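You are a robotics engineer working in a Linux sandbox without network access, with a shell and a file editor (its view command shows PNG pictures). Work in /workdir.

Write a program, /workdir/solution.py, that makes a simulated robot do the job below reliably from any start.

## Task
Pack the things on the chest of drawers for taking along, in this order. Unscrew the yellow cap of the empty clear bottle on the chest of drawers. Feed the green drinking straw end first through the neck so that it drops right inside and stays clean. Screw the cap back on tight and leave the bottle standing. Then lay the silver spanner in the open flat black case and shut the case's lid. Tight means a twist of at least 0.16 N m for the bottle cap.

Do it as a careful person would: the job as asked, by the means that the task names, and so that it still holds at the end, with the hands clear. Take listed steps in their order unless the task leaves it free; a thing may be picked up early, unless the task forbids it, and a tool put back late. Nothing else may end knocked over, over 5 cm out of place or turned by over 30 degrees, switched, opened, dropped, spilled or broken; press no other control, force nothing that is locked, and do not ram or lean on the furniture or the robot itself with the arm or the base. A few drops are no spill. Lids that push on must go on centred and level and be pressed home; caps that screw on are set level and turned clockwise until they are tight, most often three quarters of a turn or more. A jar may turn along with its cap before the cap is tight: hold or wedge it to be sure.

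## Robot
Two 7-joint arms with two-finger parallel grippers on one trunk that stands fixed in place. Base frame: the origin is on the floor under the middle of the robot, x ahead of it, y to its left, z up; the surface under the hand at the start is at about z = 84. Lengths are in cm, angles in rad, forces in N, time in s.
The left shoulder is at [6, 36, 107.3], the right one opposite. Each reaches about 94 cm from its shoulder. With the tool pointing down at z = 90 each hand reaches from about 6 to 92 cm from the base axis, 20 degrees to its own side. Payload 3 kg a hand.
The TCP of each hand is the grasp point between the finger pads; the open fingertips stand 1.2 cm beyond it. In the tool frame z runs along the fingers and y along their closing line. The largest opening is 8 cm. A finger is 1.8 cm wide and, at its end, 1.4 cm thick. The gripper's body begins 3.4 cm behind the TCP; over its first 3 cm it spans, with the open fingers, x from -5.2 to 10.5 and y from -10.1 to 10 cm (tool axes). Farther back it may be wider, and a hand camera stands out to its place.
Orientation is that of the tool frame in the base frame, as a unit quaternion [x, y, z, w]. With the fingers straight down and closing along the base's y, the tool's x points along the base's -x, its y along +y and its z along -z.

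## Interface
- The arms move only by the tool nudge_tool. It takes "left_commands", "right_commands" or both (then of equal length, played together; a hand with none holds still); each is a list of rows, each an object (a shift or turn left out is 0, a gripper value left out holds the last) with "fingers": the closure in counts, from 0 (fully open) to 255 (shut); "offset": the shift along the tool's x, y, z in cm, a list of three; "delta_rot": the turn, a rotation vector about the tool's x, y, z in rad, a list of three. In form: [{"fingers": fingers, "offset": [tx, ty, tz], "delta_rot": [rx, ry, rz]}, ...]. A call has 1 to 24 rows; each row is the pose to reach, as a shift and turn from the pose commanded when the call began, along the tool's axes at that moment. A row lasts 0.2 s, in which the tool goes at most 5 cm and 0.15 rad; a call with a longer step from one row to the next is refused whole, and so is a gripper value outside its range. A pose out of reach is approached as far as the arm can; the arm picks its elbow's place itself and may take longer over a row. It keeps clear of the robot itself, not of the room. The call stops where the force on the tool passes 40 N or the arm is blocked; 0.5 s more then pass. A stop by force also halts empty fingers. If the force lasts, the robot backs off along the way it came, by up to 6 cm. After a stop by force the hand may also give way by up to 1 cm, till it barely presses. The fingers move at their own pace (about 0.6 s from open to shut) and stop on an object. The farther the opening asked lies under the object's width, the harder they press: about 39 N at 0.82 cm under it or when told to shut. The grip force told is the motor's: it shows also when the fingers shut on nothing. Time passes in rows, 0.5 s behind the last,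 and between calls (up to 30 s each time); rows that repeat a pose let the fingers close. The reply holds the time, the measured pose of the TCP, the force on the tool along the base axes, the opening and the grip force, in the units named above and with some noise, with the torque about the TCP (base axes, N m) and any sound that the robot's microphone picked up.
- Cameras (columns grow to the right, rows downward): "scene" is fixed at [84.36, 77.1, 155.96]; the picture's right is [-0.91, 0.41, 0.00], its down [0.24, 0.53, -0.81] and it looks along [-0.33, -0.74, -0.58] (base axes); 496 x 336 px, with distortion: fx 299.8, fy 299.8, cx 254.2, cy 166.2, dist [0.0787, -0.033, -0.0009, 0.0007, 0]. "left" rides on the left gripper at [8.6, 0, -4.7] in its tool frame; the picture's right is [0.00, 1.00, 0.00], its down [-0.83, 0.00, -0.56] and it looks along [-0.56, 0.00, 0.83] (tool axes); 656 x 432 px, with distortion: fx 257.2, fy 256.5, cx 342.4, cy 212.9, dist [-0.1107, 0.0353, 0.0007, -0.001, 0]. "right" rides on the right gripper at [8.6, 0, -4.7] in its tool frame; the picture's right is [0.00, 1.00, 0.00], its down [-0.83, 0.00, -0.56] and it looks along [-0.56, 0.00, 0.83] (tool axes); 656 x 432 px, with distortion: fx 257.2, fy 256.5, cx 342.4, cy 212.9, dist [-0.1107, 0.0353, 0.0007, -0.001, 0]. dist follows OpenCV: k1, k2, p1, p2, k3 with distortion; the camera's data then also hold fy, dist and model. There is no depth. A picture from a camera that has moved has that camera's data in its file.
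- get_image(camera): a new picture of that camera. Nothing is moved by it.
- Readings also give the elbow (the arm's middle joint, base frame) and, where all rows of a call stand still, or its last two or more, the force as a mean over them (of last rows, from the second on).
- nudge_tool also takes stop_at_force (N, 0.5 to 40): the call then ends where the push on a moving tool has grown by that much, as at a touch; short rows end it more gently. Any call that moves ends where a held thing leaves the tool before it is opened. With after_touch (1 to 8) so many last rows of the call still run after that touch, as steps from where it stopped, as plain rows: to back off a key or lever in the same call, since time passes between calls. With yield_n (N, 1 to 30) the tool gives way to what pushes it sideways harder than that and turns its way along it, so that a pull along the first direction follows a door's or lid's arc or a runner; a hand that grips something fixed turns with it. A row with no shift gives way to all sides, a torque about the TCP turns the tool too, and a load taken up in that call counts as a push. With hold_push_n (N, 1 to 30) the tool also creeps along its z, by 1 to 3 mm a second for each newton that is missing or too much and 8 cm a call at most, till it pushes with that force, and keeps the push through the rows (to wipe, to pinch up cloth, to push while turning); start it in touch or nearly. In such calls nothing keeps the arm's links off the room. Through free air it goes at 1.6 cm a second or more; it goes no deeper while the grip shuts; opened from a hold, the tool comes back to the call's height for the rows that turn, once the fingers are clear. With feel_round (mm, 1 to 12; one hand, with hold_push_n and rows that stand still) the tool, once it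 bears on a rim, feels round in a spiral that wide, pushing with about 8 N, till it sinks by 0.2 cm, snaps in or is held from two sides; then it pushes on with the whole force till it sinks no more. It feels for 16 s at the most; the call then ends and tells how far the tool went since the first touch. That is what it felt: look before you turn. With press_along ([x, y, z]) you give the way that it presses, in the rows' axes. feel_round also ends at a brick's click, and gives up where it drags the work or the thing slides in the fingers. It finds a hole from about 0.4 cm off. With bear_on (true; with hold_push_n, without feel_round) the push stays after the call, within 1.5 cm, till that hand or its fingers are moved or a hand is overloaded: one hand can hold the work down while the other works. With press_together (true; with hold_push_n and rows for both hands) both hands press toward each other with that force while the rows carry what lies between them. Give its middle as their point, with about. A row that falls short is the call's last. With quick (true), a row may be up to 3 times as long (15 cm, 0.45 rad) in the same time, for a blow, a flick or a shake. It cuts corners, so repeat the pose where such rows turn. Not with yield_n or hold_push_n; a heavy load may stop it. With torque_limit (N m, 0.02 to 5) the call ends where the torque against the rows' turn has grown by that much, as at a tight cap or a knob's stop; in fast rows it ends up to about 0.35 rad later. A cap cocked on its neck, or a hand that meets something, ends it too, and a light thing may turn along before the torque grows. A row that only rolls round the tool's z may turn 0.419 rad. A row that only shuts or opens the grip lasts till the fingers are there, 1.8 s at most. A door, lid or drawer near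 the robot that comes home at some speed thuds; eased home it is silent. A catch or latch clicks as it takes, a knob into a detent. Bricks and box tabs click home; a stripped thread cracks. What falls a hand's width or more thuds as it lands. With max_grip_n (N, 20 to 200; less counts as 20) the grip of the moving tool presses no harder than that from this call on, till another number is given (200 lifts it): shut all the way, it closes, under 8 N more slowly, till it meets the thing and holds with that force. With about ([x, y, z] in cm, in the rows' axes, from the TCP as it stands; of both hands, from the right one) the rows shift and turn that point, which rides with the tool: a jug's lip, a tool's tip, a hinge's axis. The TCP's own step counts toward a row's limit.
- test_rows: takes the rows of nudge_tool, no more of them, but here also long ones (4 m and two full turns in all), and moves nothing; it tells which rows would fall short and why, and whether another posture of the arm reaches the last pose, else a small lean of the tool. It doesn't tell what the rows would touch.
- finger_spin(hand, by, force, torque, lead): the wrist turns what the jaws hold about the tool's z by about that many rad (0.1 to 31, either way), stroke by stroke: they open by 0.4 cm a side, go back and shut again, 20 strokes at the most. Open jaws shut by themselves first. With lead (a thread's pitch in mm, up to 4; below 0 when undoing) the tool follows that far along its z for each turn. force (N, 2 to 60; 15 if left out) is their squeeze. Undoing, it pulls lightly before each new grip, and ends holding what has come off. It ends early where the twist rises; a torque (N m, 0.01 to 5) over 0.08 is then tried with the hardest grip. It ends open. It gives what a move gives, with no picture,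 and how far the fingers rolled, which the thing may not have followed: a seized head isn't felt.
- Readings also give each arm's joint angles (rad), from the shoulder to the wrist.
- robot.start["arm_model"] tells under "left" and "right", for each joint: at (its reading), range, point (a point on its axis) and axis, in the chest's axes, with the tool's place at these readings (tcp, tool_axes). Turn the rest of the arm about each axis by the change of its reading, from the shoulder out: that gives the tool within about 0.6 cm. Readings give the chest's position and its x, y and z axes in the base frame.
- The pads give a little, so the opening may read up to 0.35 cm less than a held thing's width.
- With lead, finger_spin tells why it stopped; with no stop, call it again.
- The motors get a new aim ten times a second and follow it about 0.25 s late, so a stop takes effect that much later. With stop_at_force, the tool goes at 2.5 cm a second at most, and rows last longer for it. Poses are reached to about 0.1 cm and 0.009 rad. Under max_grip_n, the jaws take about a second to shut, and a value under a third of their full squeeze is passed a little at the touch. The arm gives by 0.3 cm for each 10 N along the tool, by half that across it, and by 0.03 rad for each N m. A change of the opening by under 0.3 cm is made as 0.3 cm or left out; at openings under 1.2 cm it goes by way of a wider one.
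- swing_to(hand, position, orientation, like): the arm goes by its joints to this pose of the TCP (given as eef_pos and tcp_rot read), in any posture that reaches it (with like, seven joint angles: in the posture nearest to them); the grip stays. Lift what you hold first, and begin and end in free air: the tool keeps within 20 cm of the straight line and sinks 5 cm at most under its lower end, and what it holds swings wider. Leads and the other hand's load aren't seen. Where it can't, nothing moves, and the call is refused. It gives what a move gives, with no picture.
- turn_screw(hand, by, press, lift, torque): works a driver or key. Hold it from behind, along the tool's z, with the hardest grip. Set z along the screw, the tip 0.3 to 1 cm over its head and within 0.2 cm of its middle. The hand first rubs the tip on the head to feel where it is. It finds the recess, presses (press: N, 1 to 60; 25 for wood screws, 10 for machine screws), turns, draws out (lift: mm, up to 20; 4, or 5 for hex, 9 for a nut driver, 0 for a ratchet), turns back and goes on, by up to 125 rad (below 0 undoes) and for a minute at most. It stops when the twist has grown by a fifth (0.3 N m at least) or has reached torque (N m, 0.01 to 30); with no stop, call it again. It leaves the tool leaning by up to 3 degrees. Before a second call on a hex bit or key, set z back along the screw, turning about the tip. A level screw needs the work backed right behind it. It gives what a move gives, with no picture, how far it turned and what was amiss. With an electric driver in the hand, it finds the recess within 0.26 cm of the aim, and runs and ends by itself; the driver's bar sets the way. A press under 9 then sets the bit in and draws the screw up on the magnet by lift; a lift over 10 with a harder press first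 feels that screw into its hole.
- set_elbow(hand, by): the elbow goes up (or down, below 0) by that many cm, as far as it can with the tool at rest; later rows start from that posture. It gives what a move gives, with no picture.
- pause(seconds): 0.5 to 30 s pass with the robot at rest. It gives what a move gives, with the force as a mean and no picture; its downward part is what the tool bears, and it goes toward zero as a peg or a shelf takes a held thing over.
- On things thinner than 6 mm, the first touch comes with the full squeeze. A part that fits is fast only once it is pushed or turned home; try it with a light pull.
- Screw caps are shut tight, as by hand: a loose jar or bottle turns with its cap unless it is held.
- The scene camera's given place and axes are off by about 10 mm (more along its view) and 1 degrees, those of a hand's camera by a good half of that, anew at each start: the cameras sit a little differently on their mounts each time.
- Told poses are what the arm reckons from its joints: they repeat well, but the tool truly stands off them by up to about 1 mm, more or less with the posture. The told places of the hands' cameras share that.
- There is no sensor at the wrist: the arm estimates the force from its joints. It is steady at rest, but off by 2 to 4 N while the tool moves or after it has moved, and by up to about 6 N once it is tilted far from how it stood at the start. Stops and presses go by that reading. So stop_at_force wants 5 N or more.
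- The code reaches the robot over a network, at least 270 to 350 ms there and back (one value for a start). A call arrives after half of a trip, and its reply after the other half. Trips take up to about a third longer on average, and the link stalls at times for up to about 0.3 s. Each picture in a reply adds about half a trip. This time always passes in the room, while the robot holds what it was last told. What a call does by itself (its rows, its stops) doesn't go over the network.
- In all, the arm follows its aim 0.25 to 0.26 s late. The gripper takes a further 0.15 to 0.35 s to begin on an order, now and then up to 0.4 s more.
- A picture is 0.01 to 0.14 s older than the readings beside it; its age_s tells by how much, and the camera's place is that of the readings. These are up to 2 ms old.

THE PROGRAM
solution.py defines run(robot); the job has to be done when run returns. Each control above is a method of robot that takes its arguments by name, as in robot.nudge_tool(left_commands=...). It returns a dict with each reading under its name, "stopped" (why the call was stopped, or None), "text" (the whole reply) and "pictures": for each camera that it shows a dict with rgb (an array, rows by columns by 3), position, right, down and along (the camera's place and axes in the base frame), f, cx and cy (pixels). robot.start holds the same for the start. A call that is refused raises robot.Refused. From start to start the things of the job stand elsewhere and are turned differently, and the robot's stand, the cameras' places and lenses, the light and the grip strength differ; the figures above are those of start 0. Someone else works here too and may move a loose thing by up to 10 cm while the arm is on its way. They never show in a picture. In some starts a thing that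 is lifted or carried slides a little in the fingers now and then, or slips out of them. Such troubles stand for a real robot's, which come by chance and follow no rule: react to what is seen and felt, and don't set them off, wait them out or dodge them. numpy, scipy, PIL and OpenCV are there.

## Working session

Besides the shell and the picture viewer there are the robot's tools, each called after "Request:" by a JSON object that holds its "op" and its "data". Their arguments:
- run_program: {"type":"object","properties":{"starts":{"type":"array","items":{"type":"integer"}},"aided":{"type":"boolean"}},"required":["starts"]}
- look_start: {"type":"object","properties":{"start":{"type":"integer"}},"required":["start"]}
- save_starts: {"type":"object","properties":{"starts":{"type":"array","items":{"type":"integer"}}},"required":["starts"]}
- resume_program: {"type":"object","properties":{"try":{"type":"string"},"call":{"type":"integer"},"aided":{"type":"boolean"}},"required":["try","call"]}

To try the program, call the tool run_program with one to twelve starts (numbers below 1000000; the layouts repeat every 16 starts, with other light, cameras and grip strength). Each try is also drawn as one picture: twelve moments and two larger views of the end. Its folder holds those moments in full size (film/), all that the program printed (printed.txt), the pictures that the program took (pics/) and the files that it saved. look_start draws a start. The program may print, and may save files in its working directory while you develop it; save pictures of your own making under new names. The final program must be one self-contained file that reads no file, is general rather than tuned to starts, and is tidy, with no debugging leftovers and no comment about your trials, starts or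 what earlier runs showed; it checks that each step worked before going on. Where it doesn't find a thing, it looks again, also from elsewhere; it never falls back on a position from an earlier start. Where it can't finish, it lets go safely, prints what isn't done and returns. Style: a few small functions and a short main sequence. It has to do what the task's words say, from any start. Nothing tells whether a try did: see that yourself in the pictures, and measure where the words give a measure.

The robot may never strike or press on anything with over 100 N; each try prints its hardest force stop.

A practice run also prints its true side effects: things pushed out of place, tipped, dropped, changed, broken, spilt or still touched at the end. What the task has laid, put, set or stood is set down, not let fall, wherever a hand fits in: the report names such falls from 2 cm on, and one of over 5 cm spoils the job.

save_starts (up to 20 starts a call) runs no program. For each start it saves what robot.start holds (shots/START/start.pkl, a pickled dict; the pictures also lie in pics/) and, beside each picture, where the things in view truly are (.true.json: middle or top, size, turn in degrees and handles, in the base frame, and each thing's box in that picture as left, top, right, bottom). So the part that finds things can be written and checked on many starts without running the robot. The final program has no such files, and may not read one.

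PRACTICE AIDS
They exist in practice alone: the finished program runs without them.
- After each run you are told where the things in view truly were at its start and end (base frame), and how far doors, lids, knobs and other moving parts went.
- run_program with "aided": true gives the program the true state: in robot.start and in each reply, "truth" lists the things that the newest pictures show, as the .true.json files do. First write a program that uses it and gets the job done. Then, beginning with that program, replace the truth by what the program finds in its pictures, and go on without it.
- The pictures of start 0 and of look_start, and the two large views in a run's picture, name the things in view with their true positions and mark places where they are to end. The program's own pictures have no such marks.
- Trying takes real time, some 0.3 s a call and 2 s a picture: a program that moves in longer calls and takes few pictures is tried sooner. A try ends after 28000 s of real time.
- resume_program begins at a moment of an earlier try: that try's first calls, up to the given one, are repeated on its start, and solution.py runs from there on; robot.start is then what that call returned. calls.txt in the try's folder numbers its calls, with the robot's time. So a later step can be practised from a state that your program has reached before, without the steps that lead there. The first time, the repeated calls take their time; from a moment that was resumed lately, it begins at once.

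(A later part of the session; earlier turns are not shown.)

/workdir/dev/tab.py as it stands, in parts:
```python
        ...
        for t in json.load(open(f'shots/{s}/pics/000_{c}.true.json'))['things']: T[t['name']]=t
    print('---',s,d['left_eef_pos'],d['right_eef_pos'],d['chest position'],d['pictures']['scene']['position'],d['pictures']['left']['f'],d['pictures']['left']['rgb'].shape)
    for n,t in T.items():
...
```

View /workdir/dev/m0.png

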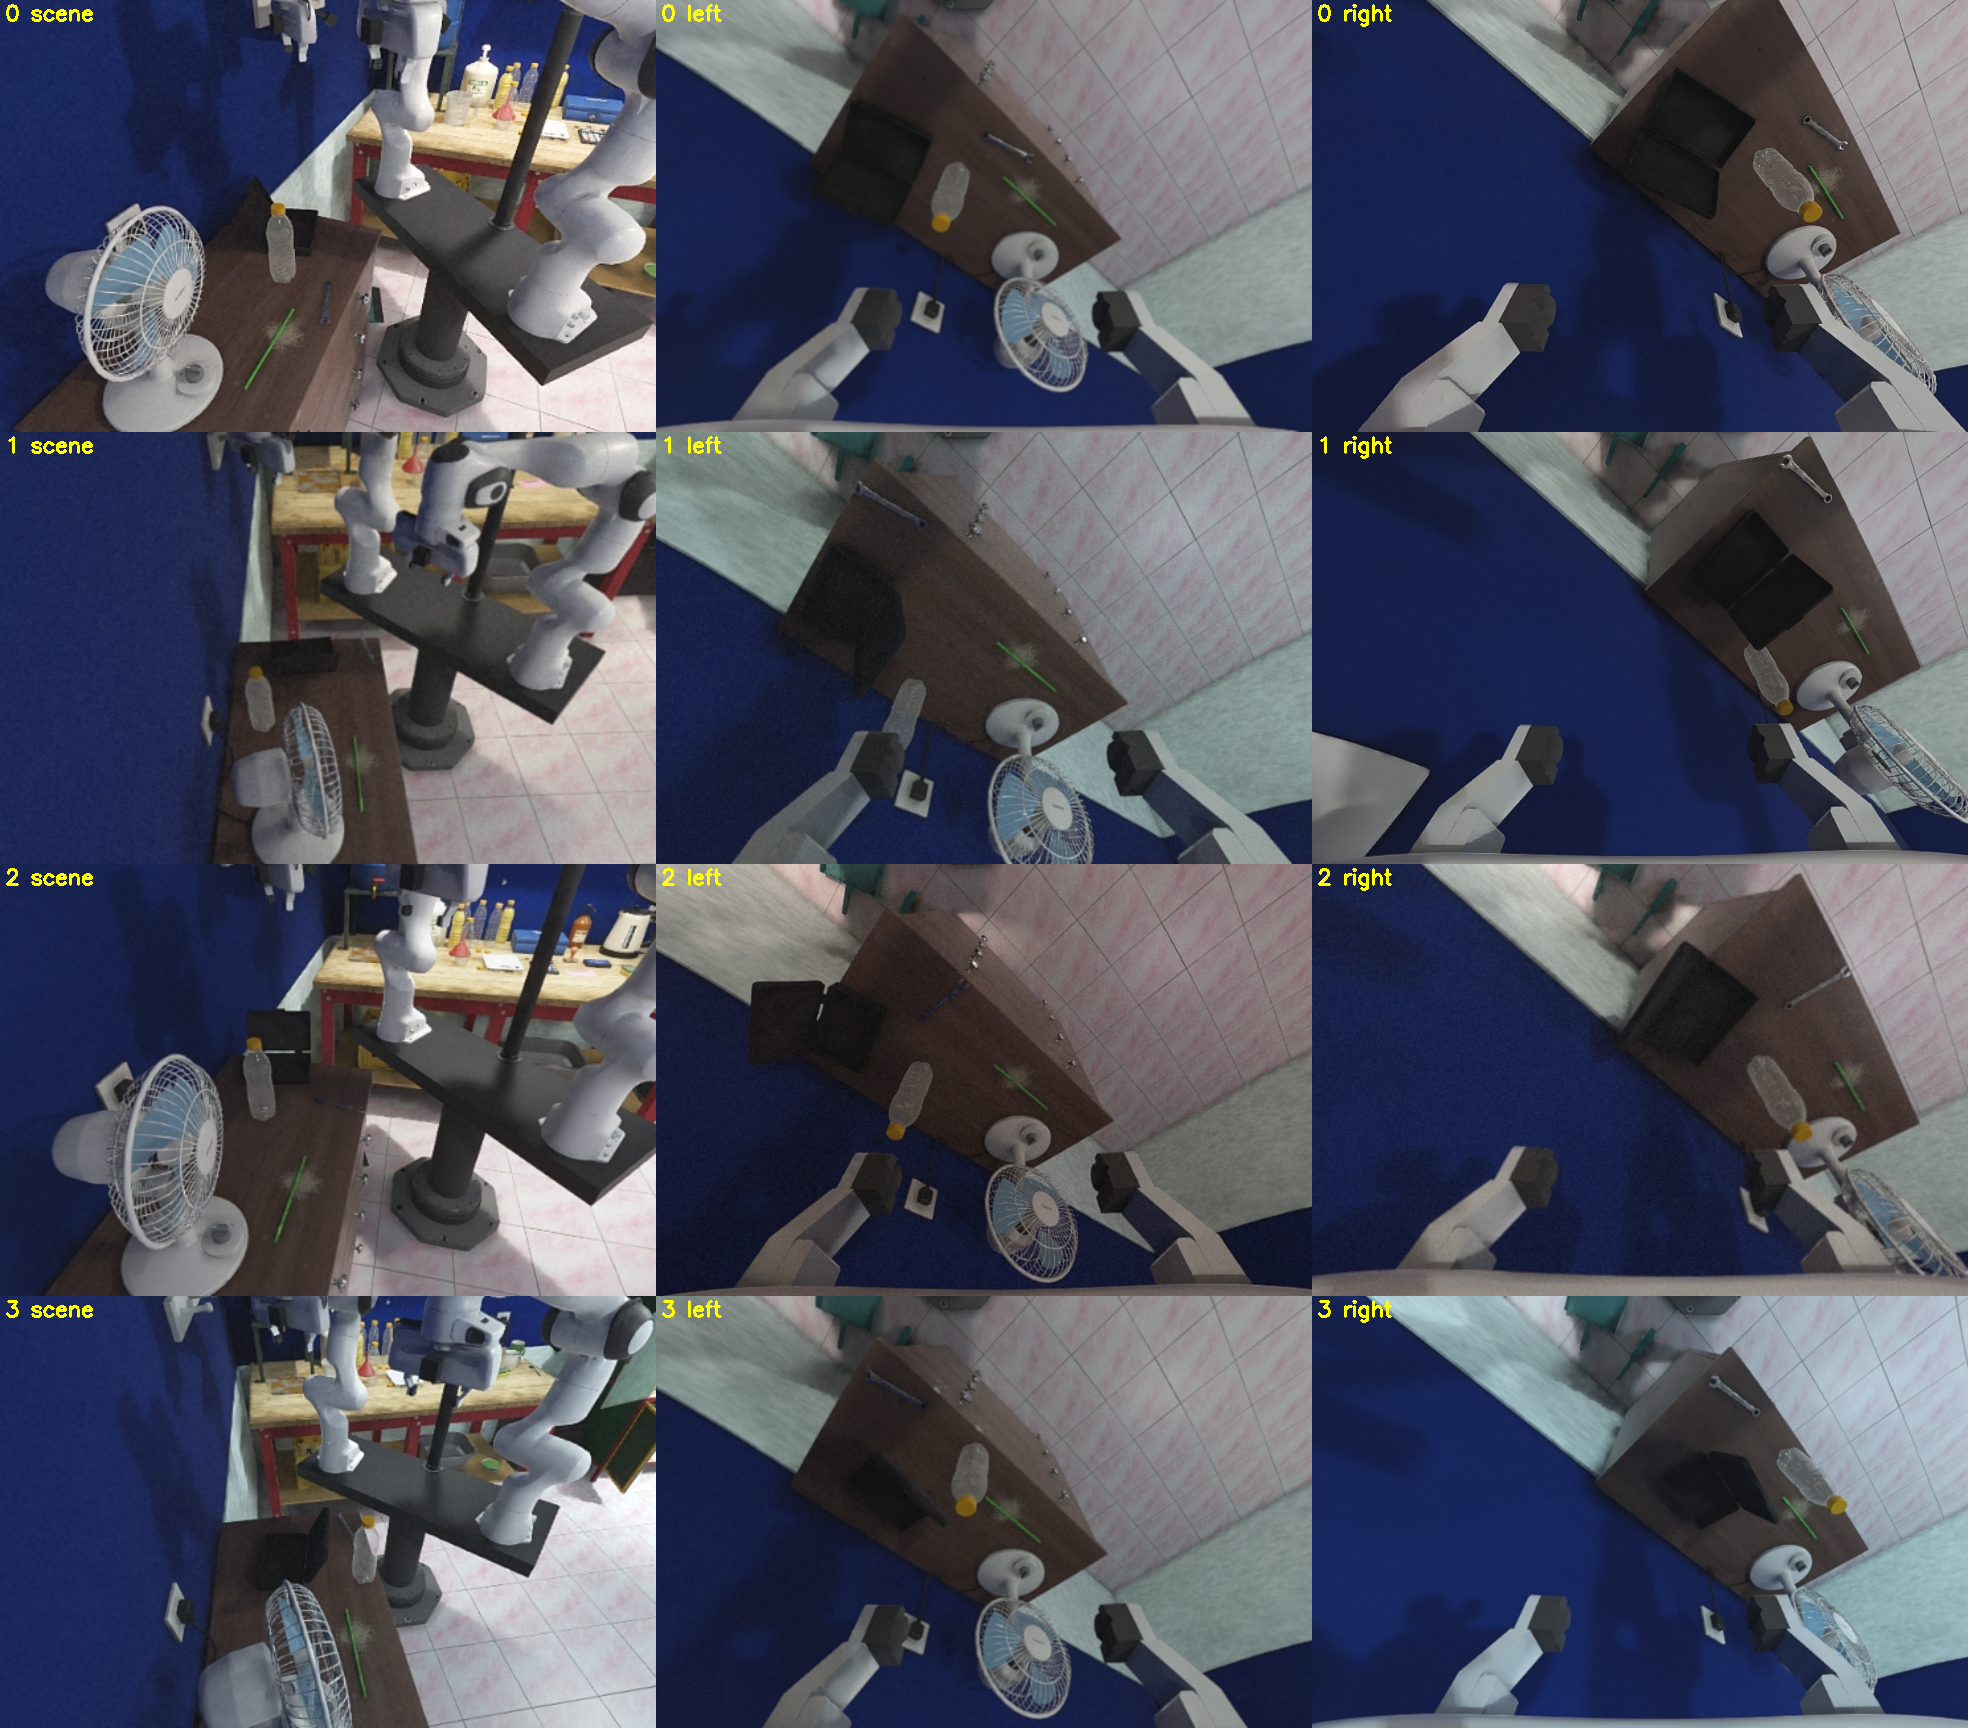

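View /workdir/dev/m1.png

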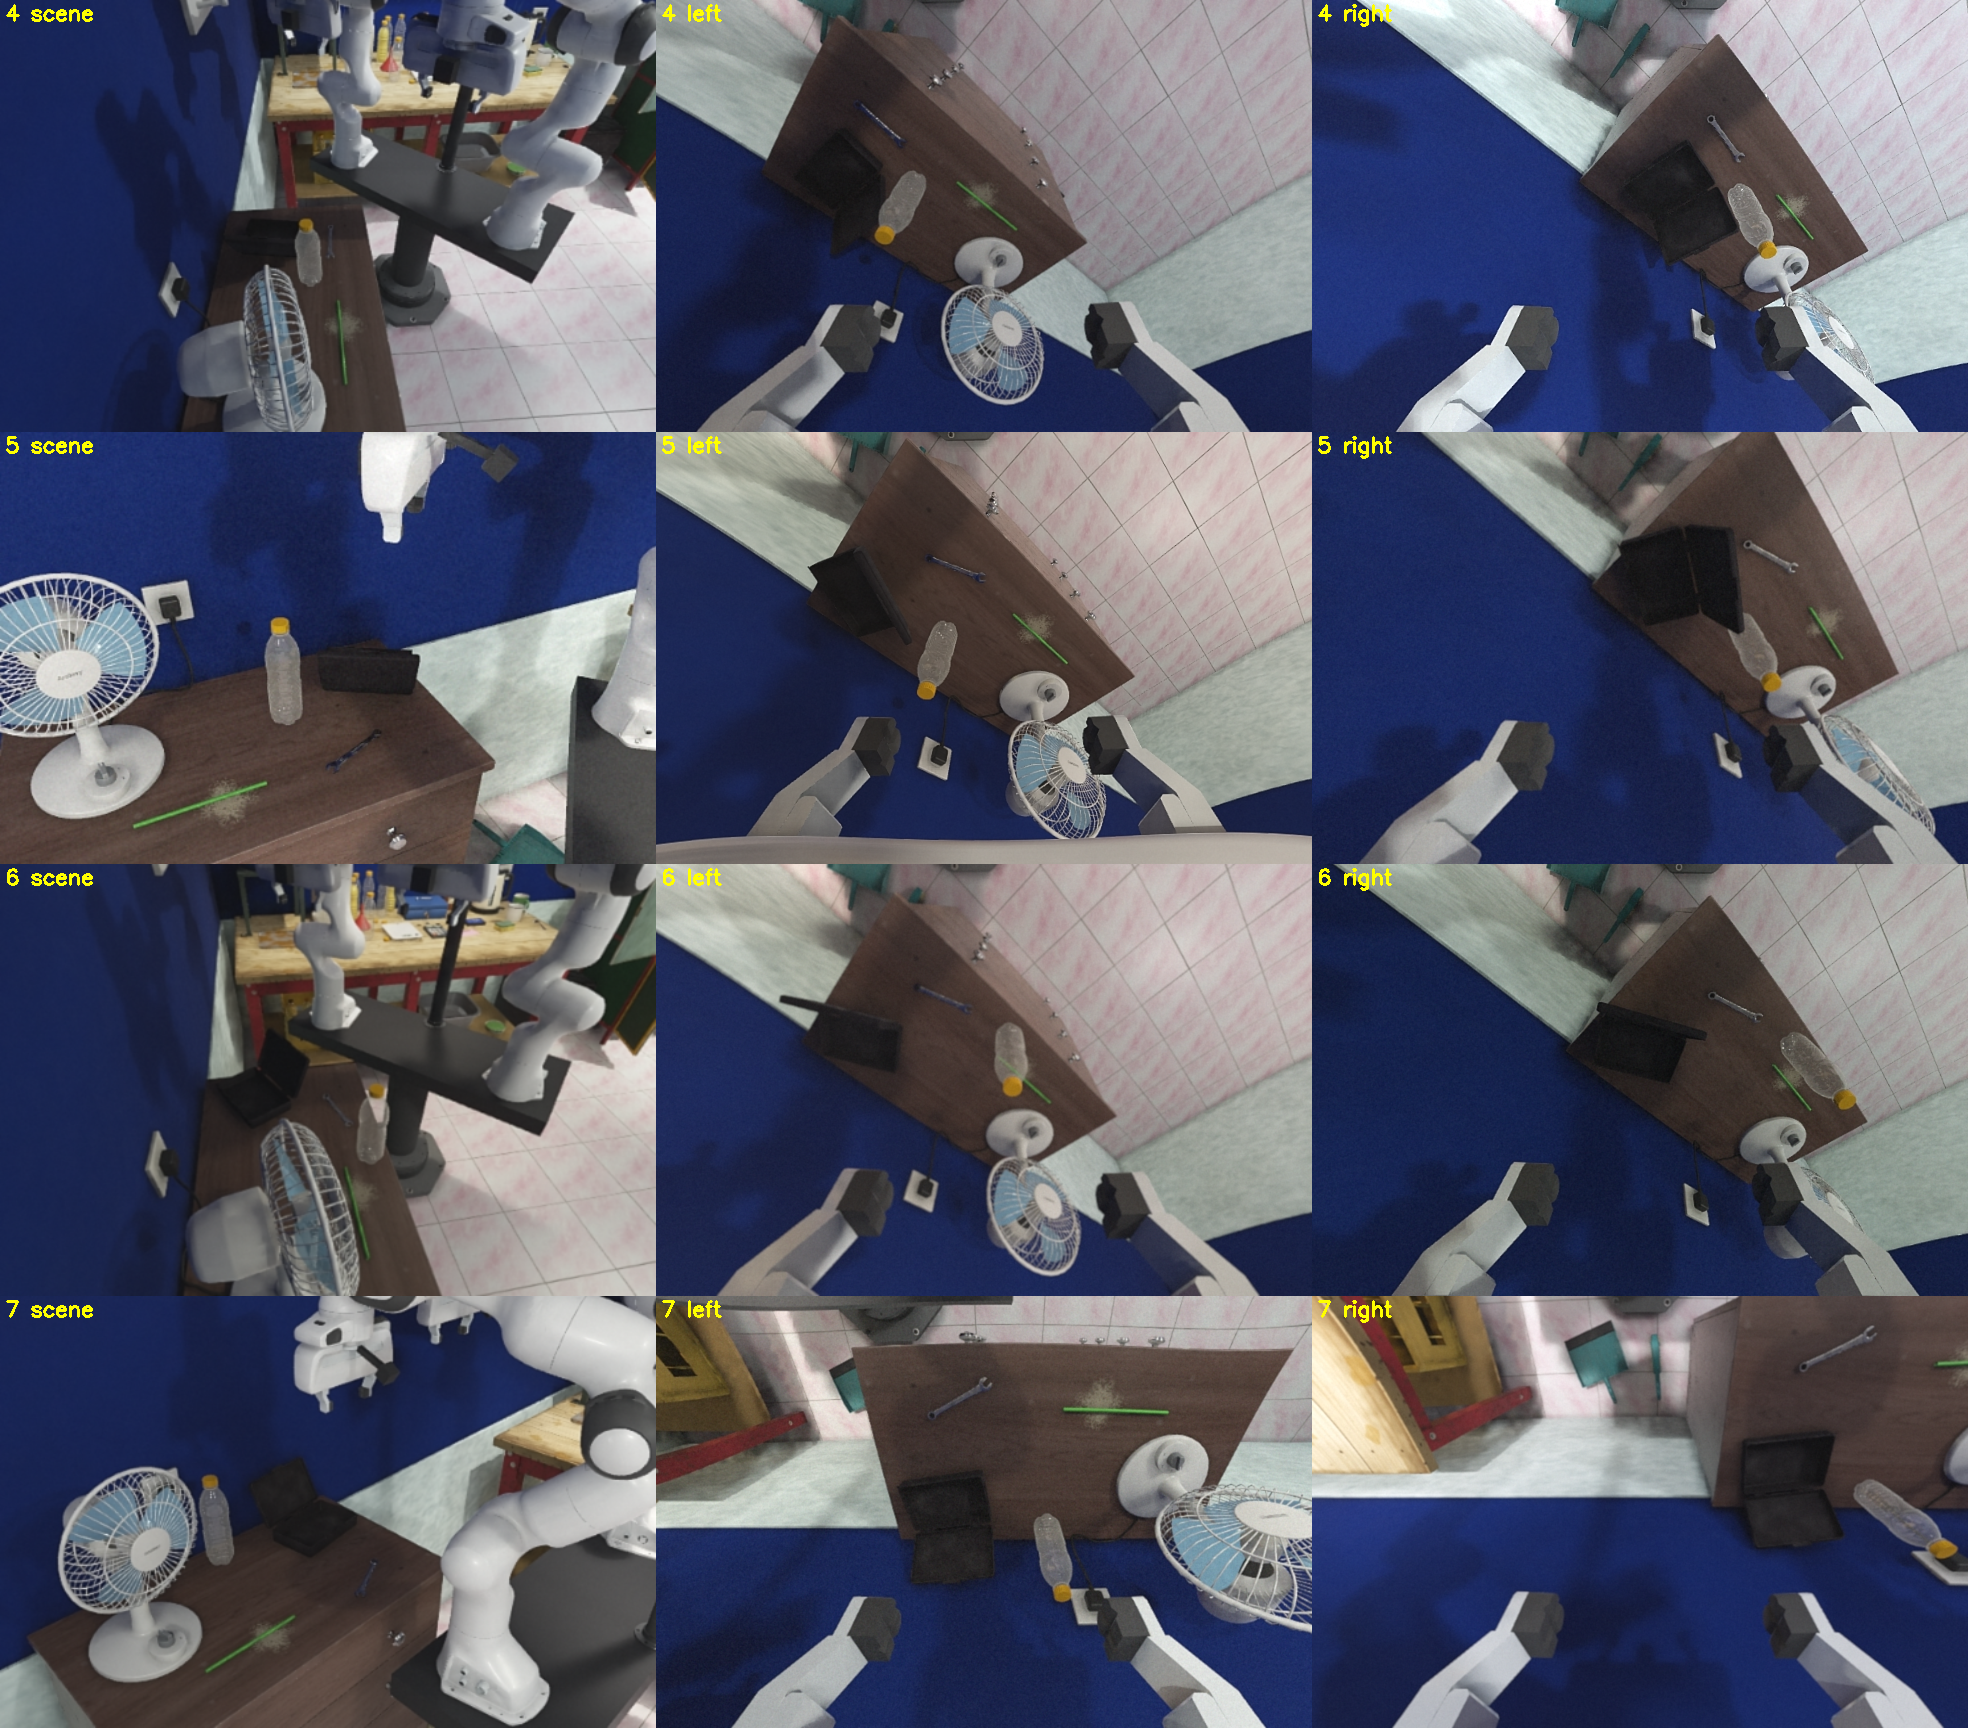

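View /workdir/dev/m2.png

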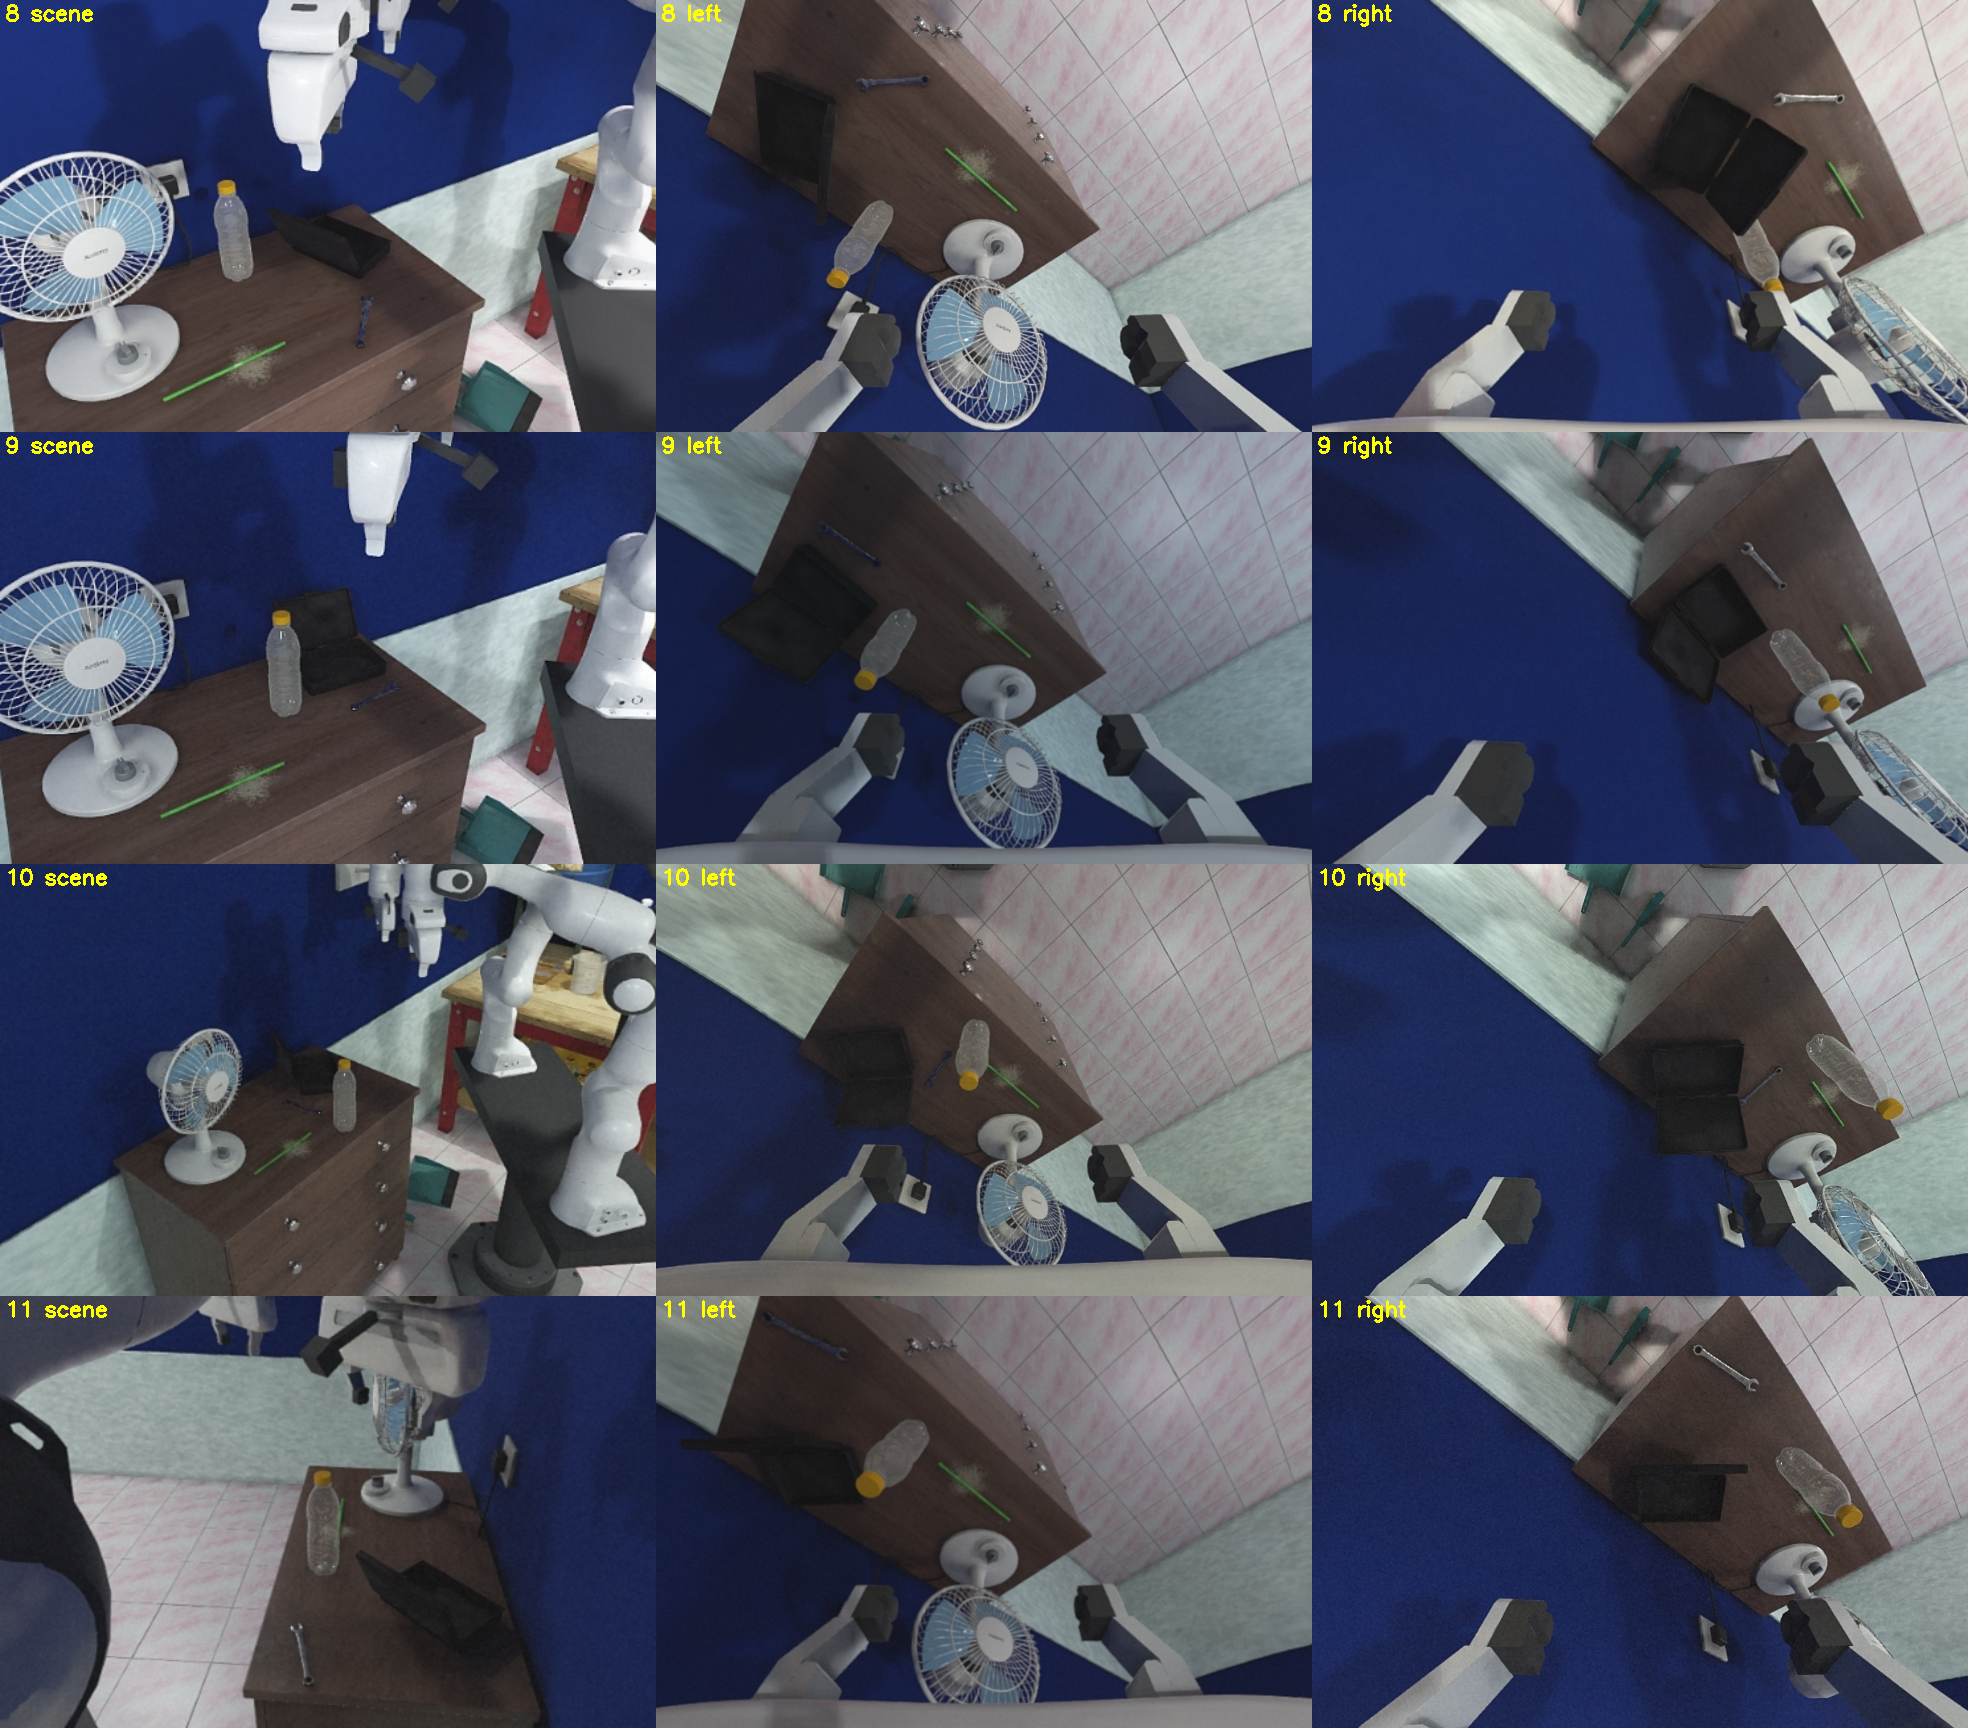

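View /workdir/dev/m3.png

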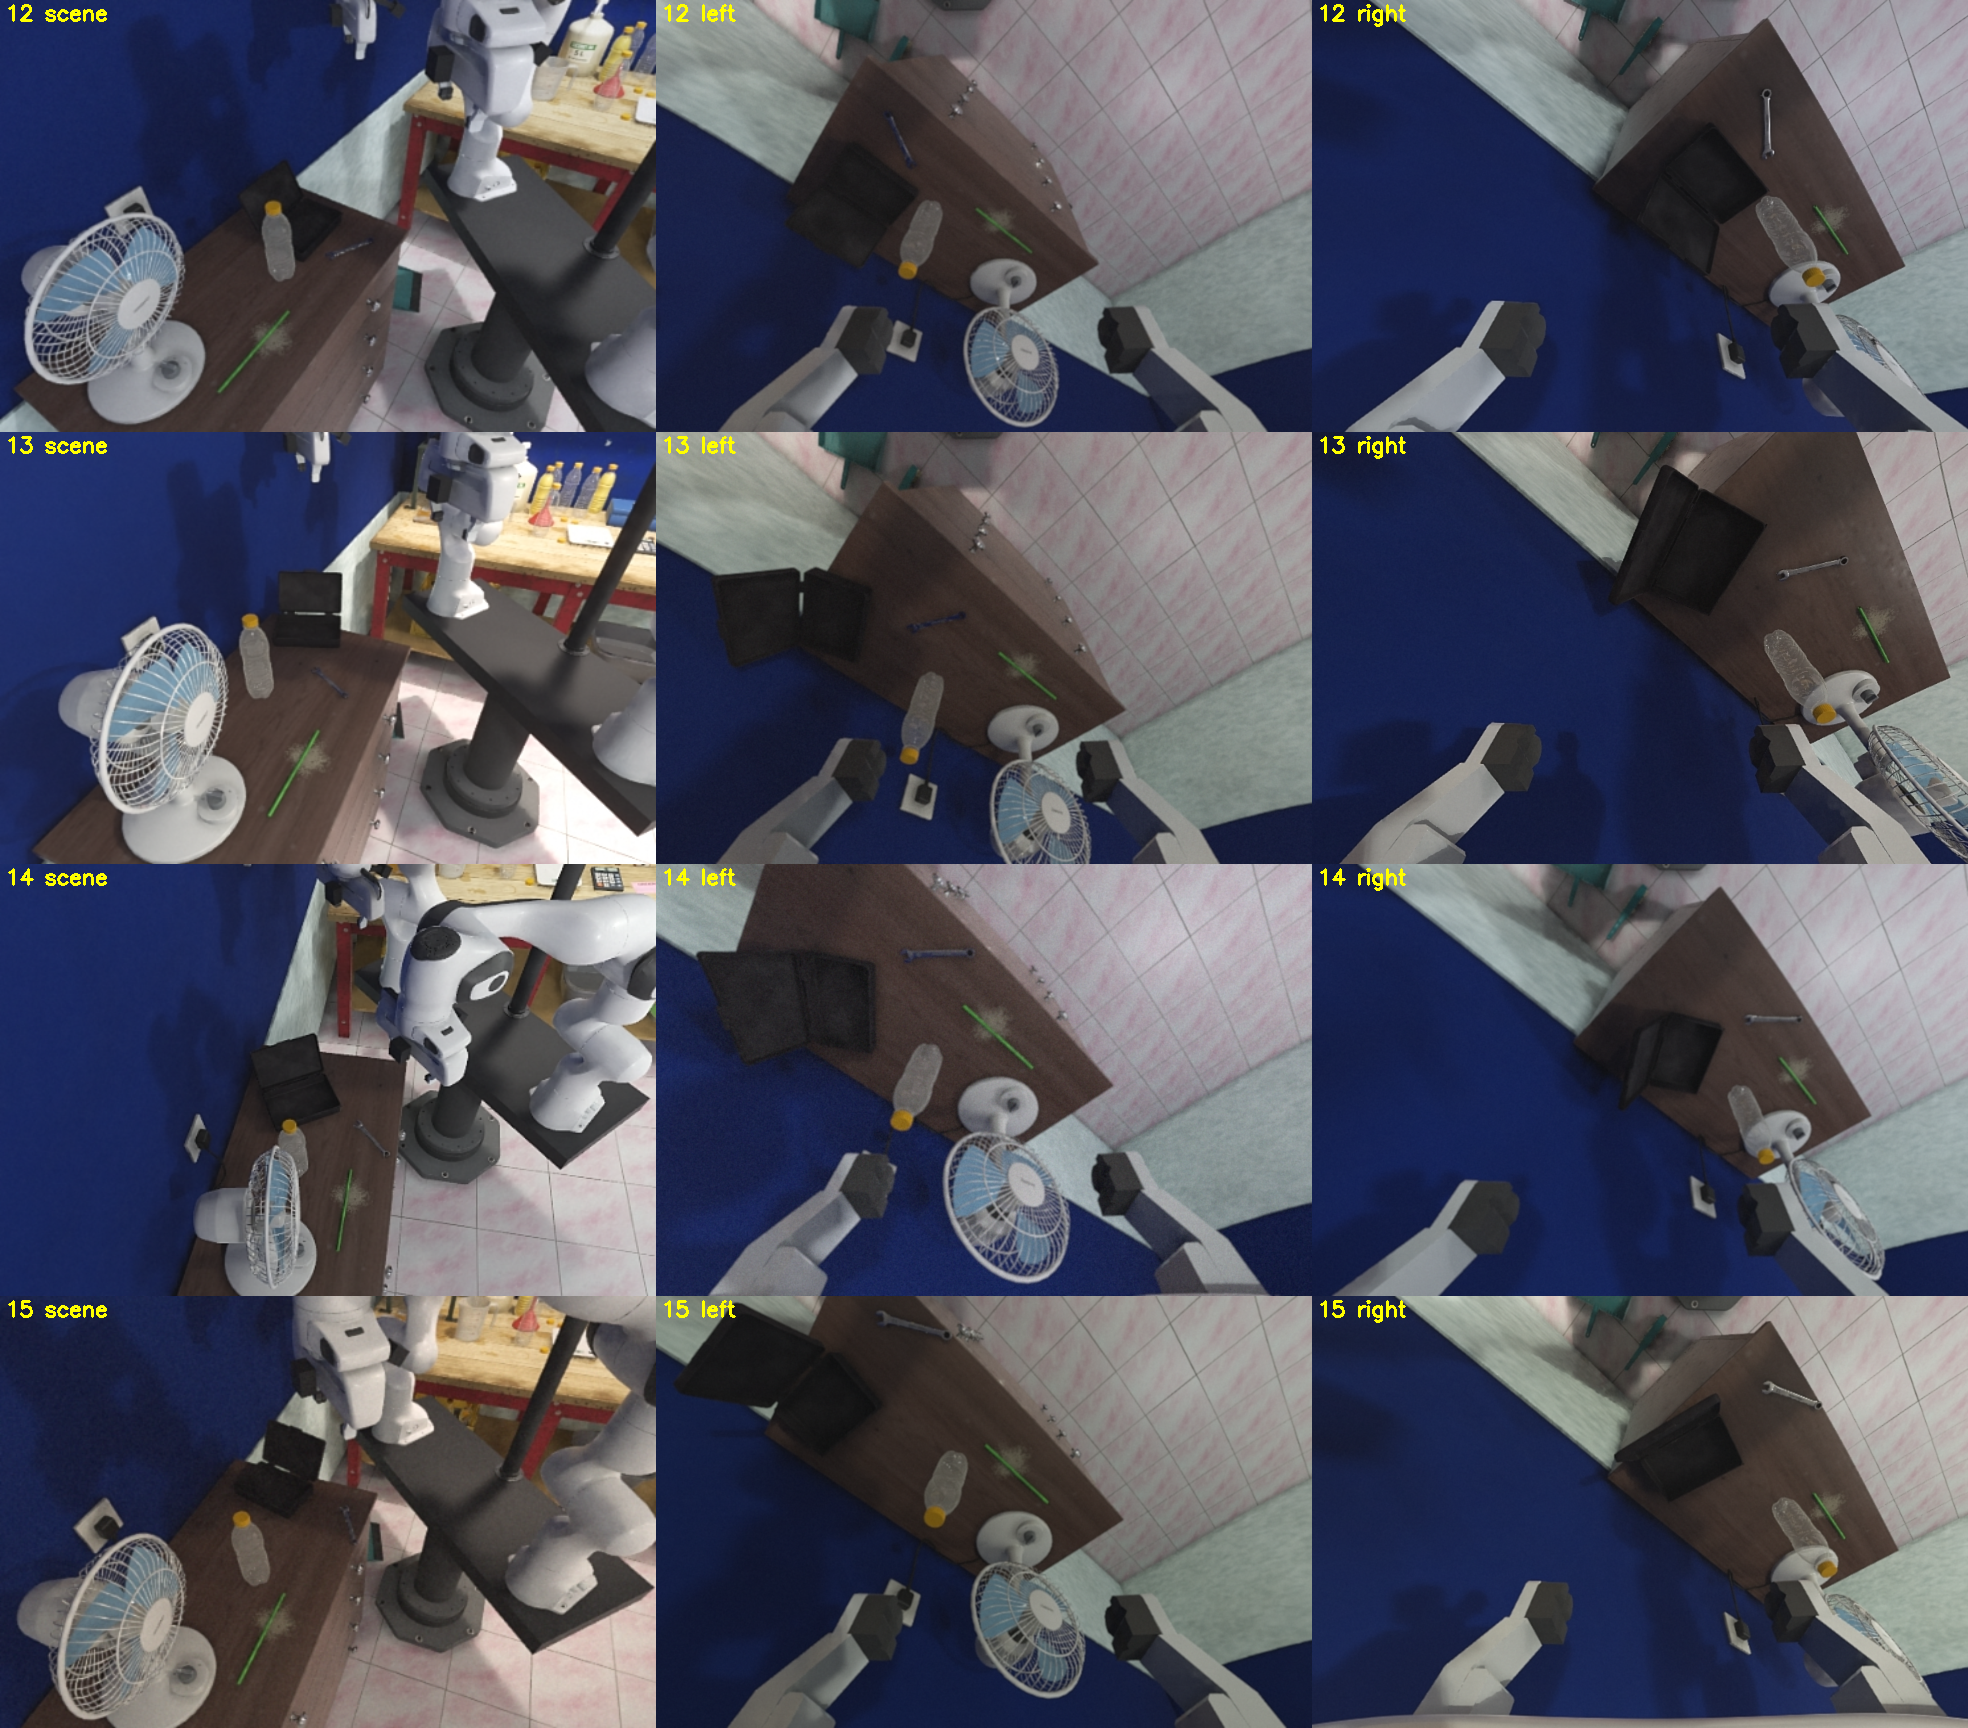

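```bash
cd /workdir; cat > dev/common.py <<'E'
import json,pickle,numpy as np,cv2
from scipy.spatial.transform import Rotation as Rot
np.set_printoptions(precision=2,suppress=True,linewidth=160)
def load(s):
    d=pickle.load(open(f'/workdir/shots/{s}/start.pkl','rb'))
    T={}
    for c in ['scene','left','right']:
        for t in json.load(open(f'/workdir/shots/{s}/pics/000_{c}.true.json'))['things']: T[t['name']]=t
    return d,T
def proj(p,P):
    R=np.array([p['right'],p['down'],p['along']]); q=(np.asarray(P)-p['position'])@R.T
    z=np.maximum(q[...,2],1e-3); x=q[...,0]/z; y=q[...,1]/z; r=np.minimum(x*x+y*y,9)
    k1,k2,p1,p2,k3=p['dist']; g=1+k1*r+k2*r*r+k3*r**3
    return np.stack([p['f']*(x*g+2*p1*x*y+p2*(r+2*x*x))+p['cx'],p['fy']*(y*g+p1*(r+2*y*y)+2*p2*x*y)+p['cy']],-1)
E
cat > dev/lay.py <<'E'
from common import *
tiles=[]
for s in range(16):
    d,T=load(s)
    out=[]
    for h in ['left','right']:
        p=d['pictures'][h]; R=Rot.from_quat(d[h+'_tcp_rot']).as_matrix()
        out+= [R.T@(p['position']-d[h+'_eef_pos']),R.T@p['along'],R.T@p['right']]
    print(s,*out,d['pictures']['left']['dist'][:2],d['pictures']['scene']['f'])
    a=np.radians(T['drinking straw']['yaw']-180); u=np.array([np.cos(a),np.sin(a),0]); v=np.array([-u[1],u[0],0]); o=np.array(T['drinking straw']['centre']); o[2]=84
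    V,U=np.meshgrid(np.arange(50,-70,-.25),np.arange(50,-25,-.25))
    m=proj(d['pictures']['left'],o+U[...,None]*u+V[...,None]*v).astype(np.float32)
    im=cv2.remap(d['pictures']['left']['rgb'][:,:,::-1],m[...,0],m[...,1],1)
    im=(255*(im/255)**.7).astype(np.uint8)
    for g in range(-60,51,10):
        cv2.line(im,((50-g)*4,0),((50-g)*4,4),(0,255,255)); cv2.line(im,(0,(50-g)*4),(6,(50-g)*4),(0,255,255))
    px=lambda P:(int((50-(np.array(P)-o)@v)*4),int((50-(np.array(P)-o)@u)*4))
    L=T['tool case lid']; ax=np.array(L['axis']); hd=np.array(L['handles'][0])
    cv2.line(im,px(hd-9.5*ax),px(hd+9.5*ax),(0,0,255),1)
    cv2.circle(im,px(T['empty bottle']['centre']),12,(0,255,255))
    for sh,c in (([6,36,0],(0,255,0)),([6,-36,0],(255,0,255))): cv2.circle(im,px(sh),77*4,c)
    cv2.putText(im,str(s),(15,25),0,.7,(255,255,255),2)
    tiles.append(im)
cv2.imwrite('lay.png',np.vstack([np.hstack(tiles[4*i:4*i+4]) for i in range(4)]))
E
cd dev; python3 lay.py
```

```text
0 [ 8.55  0.03 -4.83] [-0.56  0.    0.83] [ 0.  1. -0.] [ 8.63 -0.12 -4.72] [-0.56 -0.    0.83] [0. 1. 0.] [-0.11  0.04] 299.8
1 [ 8.54  0.04 -4.81] [-0.56  0.    0.83] [-0.  1. -0.] [ 8.66 -0.13 -4.72] [-0.56  0.    0.83] [ 0.  1. -0.] [-0.11  0.04] 380.0
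2 [ 8.55  0.06 -4.8 ] [-0.56 -0.    0.83] [-0.  1.  0.] [ 8.64 -0.11 -4.74] [-0.56 -0.    0.83] [-0.  1.  0.] [-0.11  0.04] 298.2
3 [ 8.56  0.08 -4.81] [-0.56 -0.    0.83] [0. 1. 0.] [ 8.54 -0.1  -4.56] [-0.56 -0.    0.83] [0. 1. 0.] [-0.11  0.04] 271.4
4 [ 8.55  0.04 -4.82] [-0.56  0.    0.83] [-0.  1. -0.] [ 8.63 -0.14 -4.73] [-0.56  0.    0.83] [-0.  1. -0.] [-0.11  0.04] 275.5
5 [ 8.53  0.07 -4.81] [-0.56  0.    0.83] [ 0.  1. -0.] [ 8.63 -0.11 -4.74] [-0.56  0.    0.83] [-0.  1. -0.] [-0.11  0.04] 409.5
6 [ 8.52  0.06 -4.84] [-0.56  0.    0.83] [0. 1. 0.] [ 8.62 -0.11 -4.72] [-0.56 -0.    0.83] [-0.  1. -0.] [-0.11  0.04] 293.5
7 [ 8.53  0.05 -4.81] [-0.56 -0.    0.83] [-0.  1. -0.] [ 8.6  -0.12 -4.72] [-0.56 -0.    0.83] [-0.  1.  0.] [-0.11  0.04] 446.2
8 [ 8.56  0.05 -4.83] [-0.56 -0.    0.83] [-0.  1.  0.] [ 8.64 -0.13 -4.74] [-0.56  0.    0.83] [ 0.  1. -0.] [-0.11  0.04] 374.1
9 [ 8.57  0.06 -4.81] [-0.56 -0.    0.83] [-0.  1.  0.] [ 8.6  -0.11 -4.75] [-0.56 -0.    0.83] [-0.  1.  0.] [-0.11  0.04] 381.8
10 [ 8.56  0.05 -4.8 ] [-0.56 -0.    0.83] [-0.  1.  0.] [ 8.65 -0.15 -4.74] [-0.56 -0.    0.83] [-0.  1.  0.] [-0.11  0.04] 446.2
11 [ 8.47  0.07 -4.7 ] [-0.56  0.    0.83] [0. 1. 0.] [ 8.64 -0.12 -4.74] [-0.56  0.    0.83] [0. 1. 0.] [-0.11  0.04] 384.4
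12 [ 8.53  0.07 -4.82] [-0.56  0.    0.83] [-0.  1. -0.] [ 8.62 -0.13 -4.74] [-0.56  0.    0.83] [ 0.  1. -0.] [-0.11  0.04] 314.4
13 [ 8.53  0.04 -4.79] [-0.56 -0.    0.83] [-0.  1.  0.] [ 8.62 -0.1  -4.76] [-0.56 -0.    0.83] [-0.  1.  0.] [-0.11  0.04] 302.1
14 [ 8.55  0.08 -4.81] [-0.56 -0.    0.83] [-0.  1.  0.] [ 8.61 -0.13 -4.73] [-0.56 -0.    0.83] [0. 1. 0.] [-0.11  0.04] 395.0
15 [ 8.56  0.04 -4.8 ] [-0.56  0.    0.83] [-0.  1. -0.] [ 8.62 -0.08 -4.76] [-0.56 -0.    0.83] [-0.  1. -0.] [-0.11  0.04] 316.6
```

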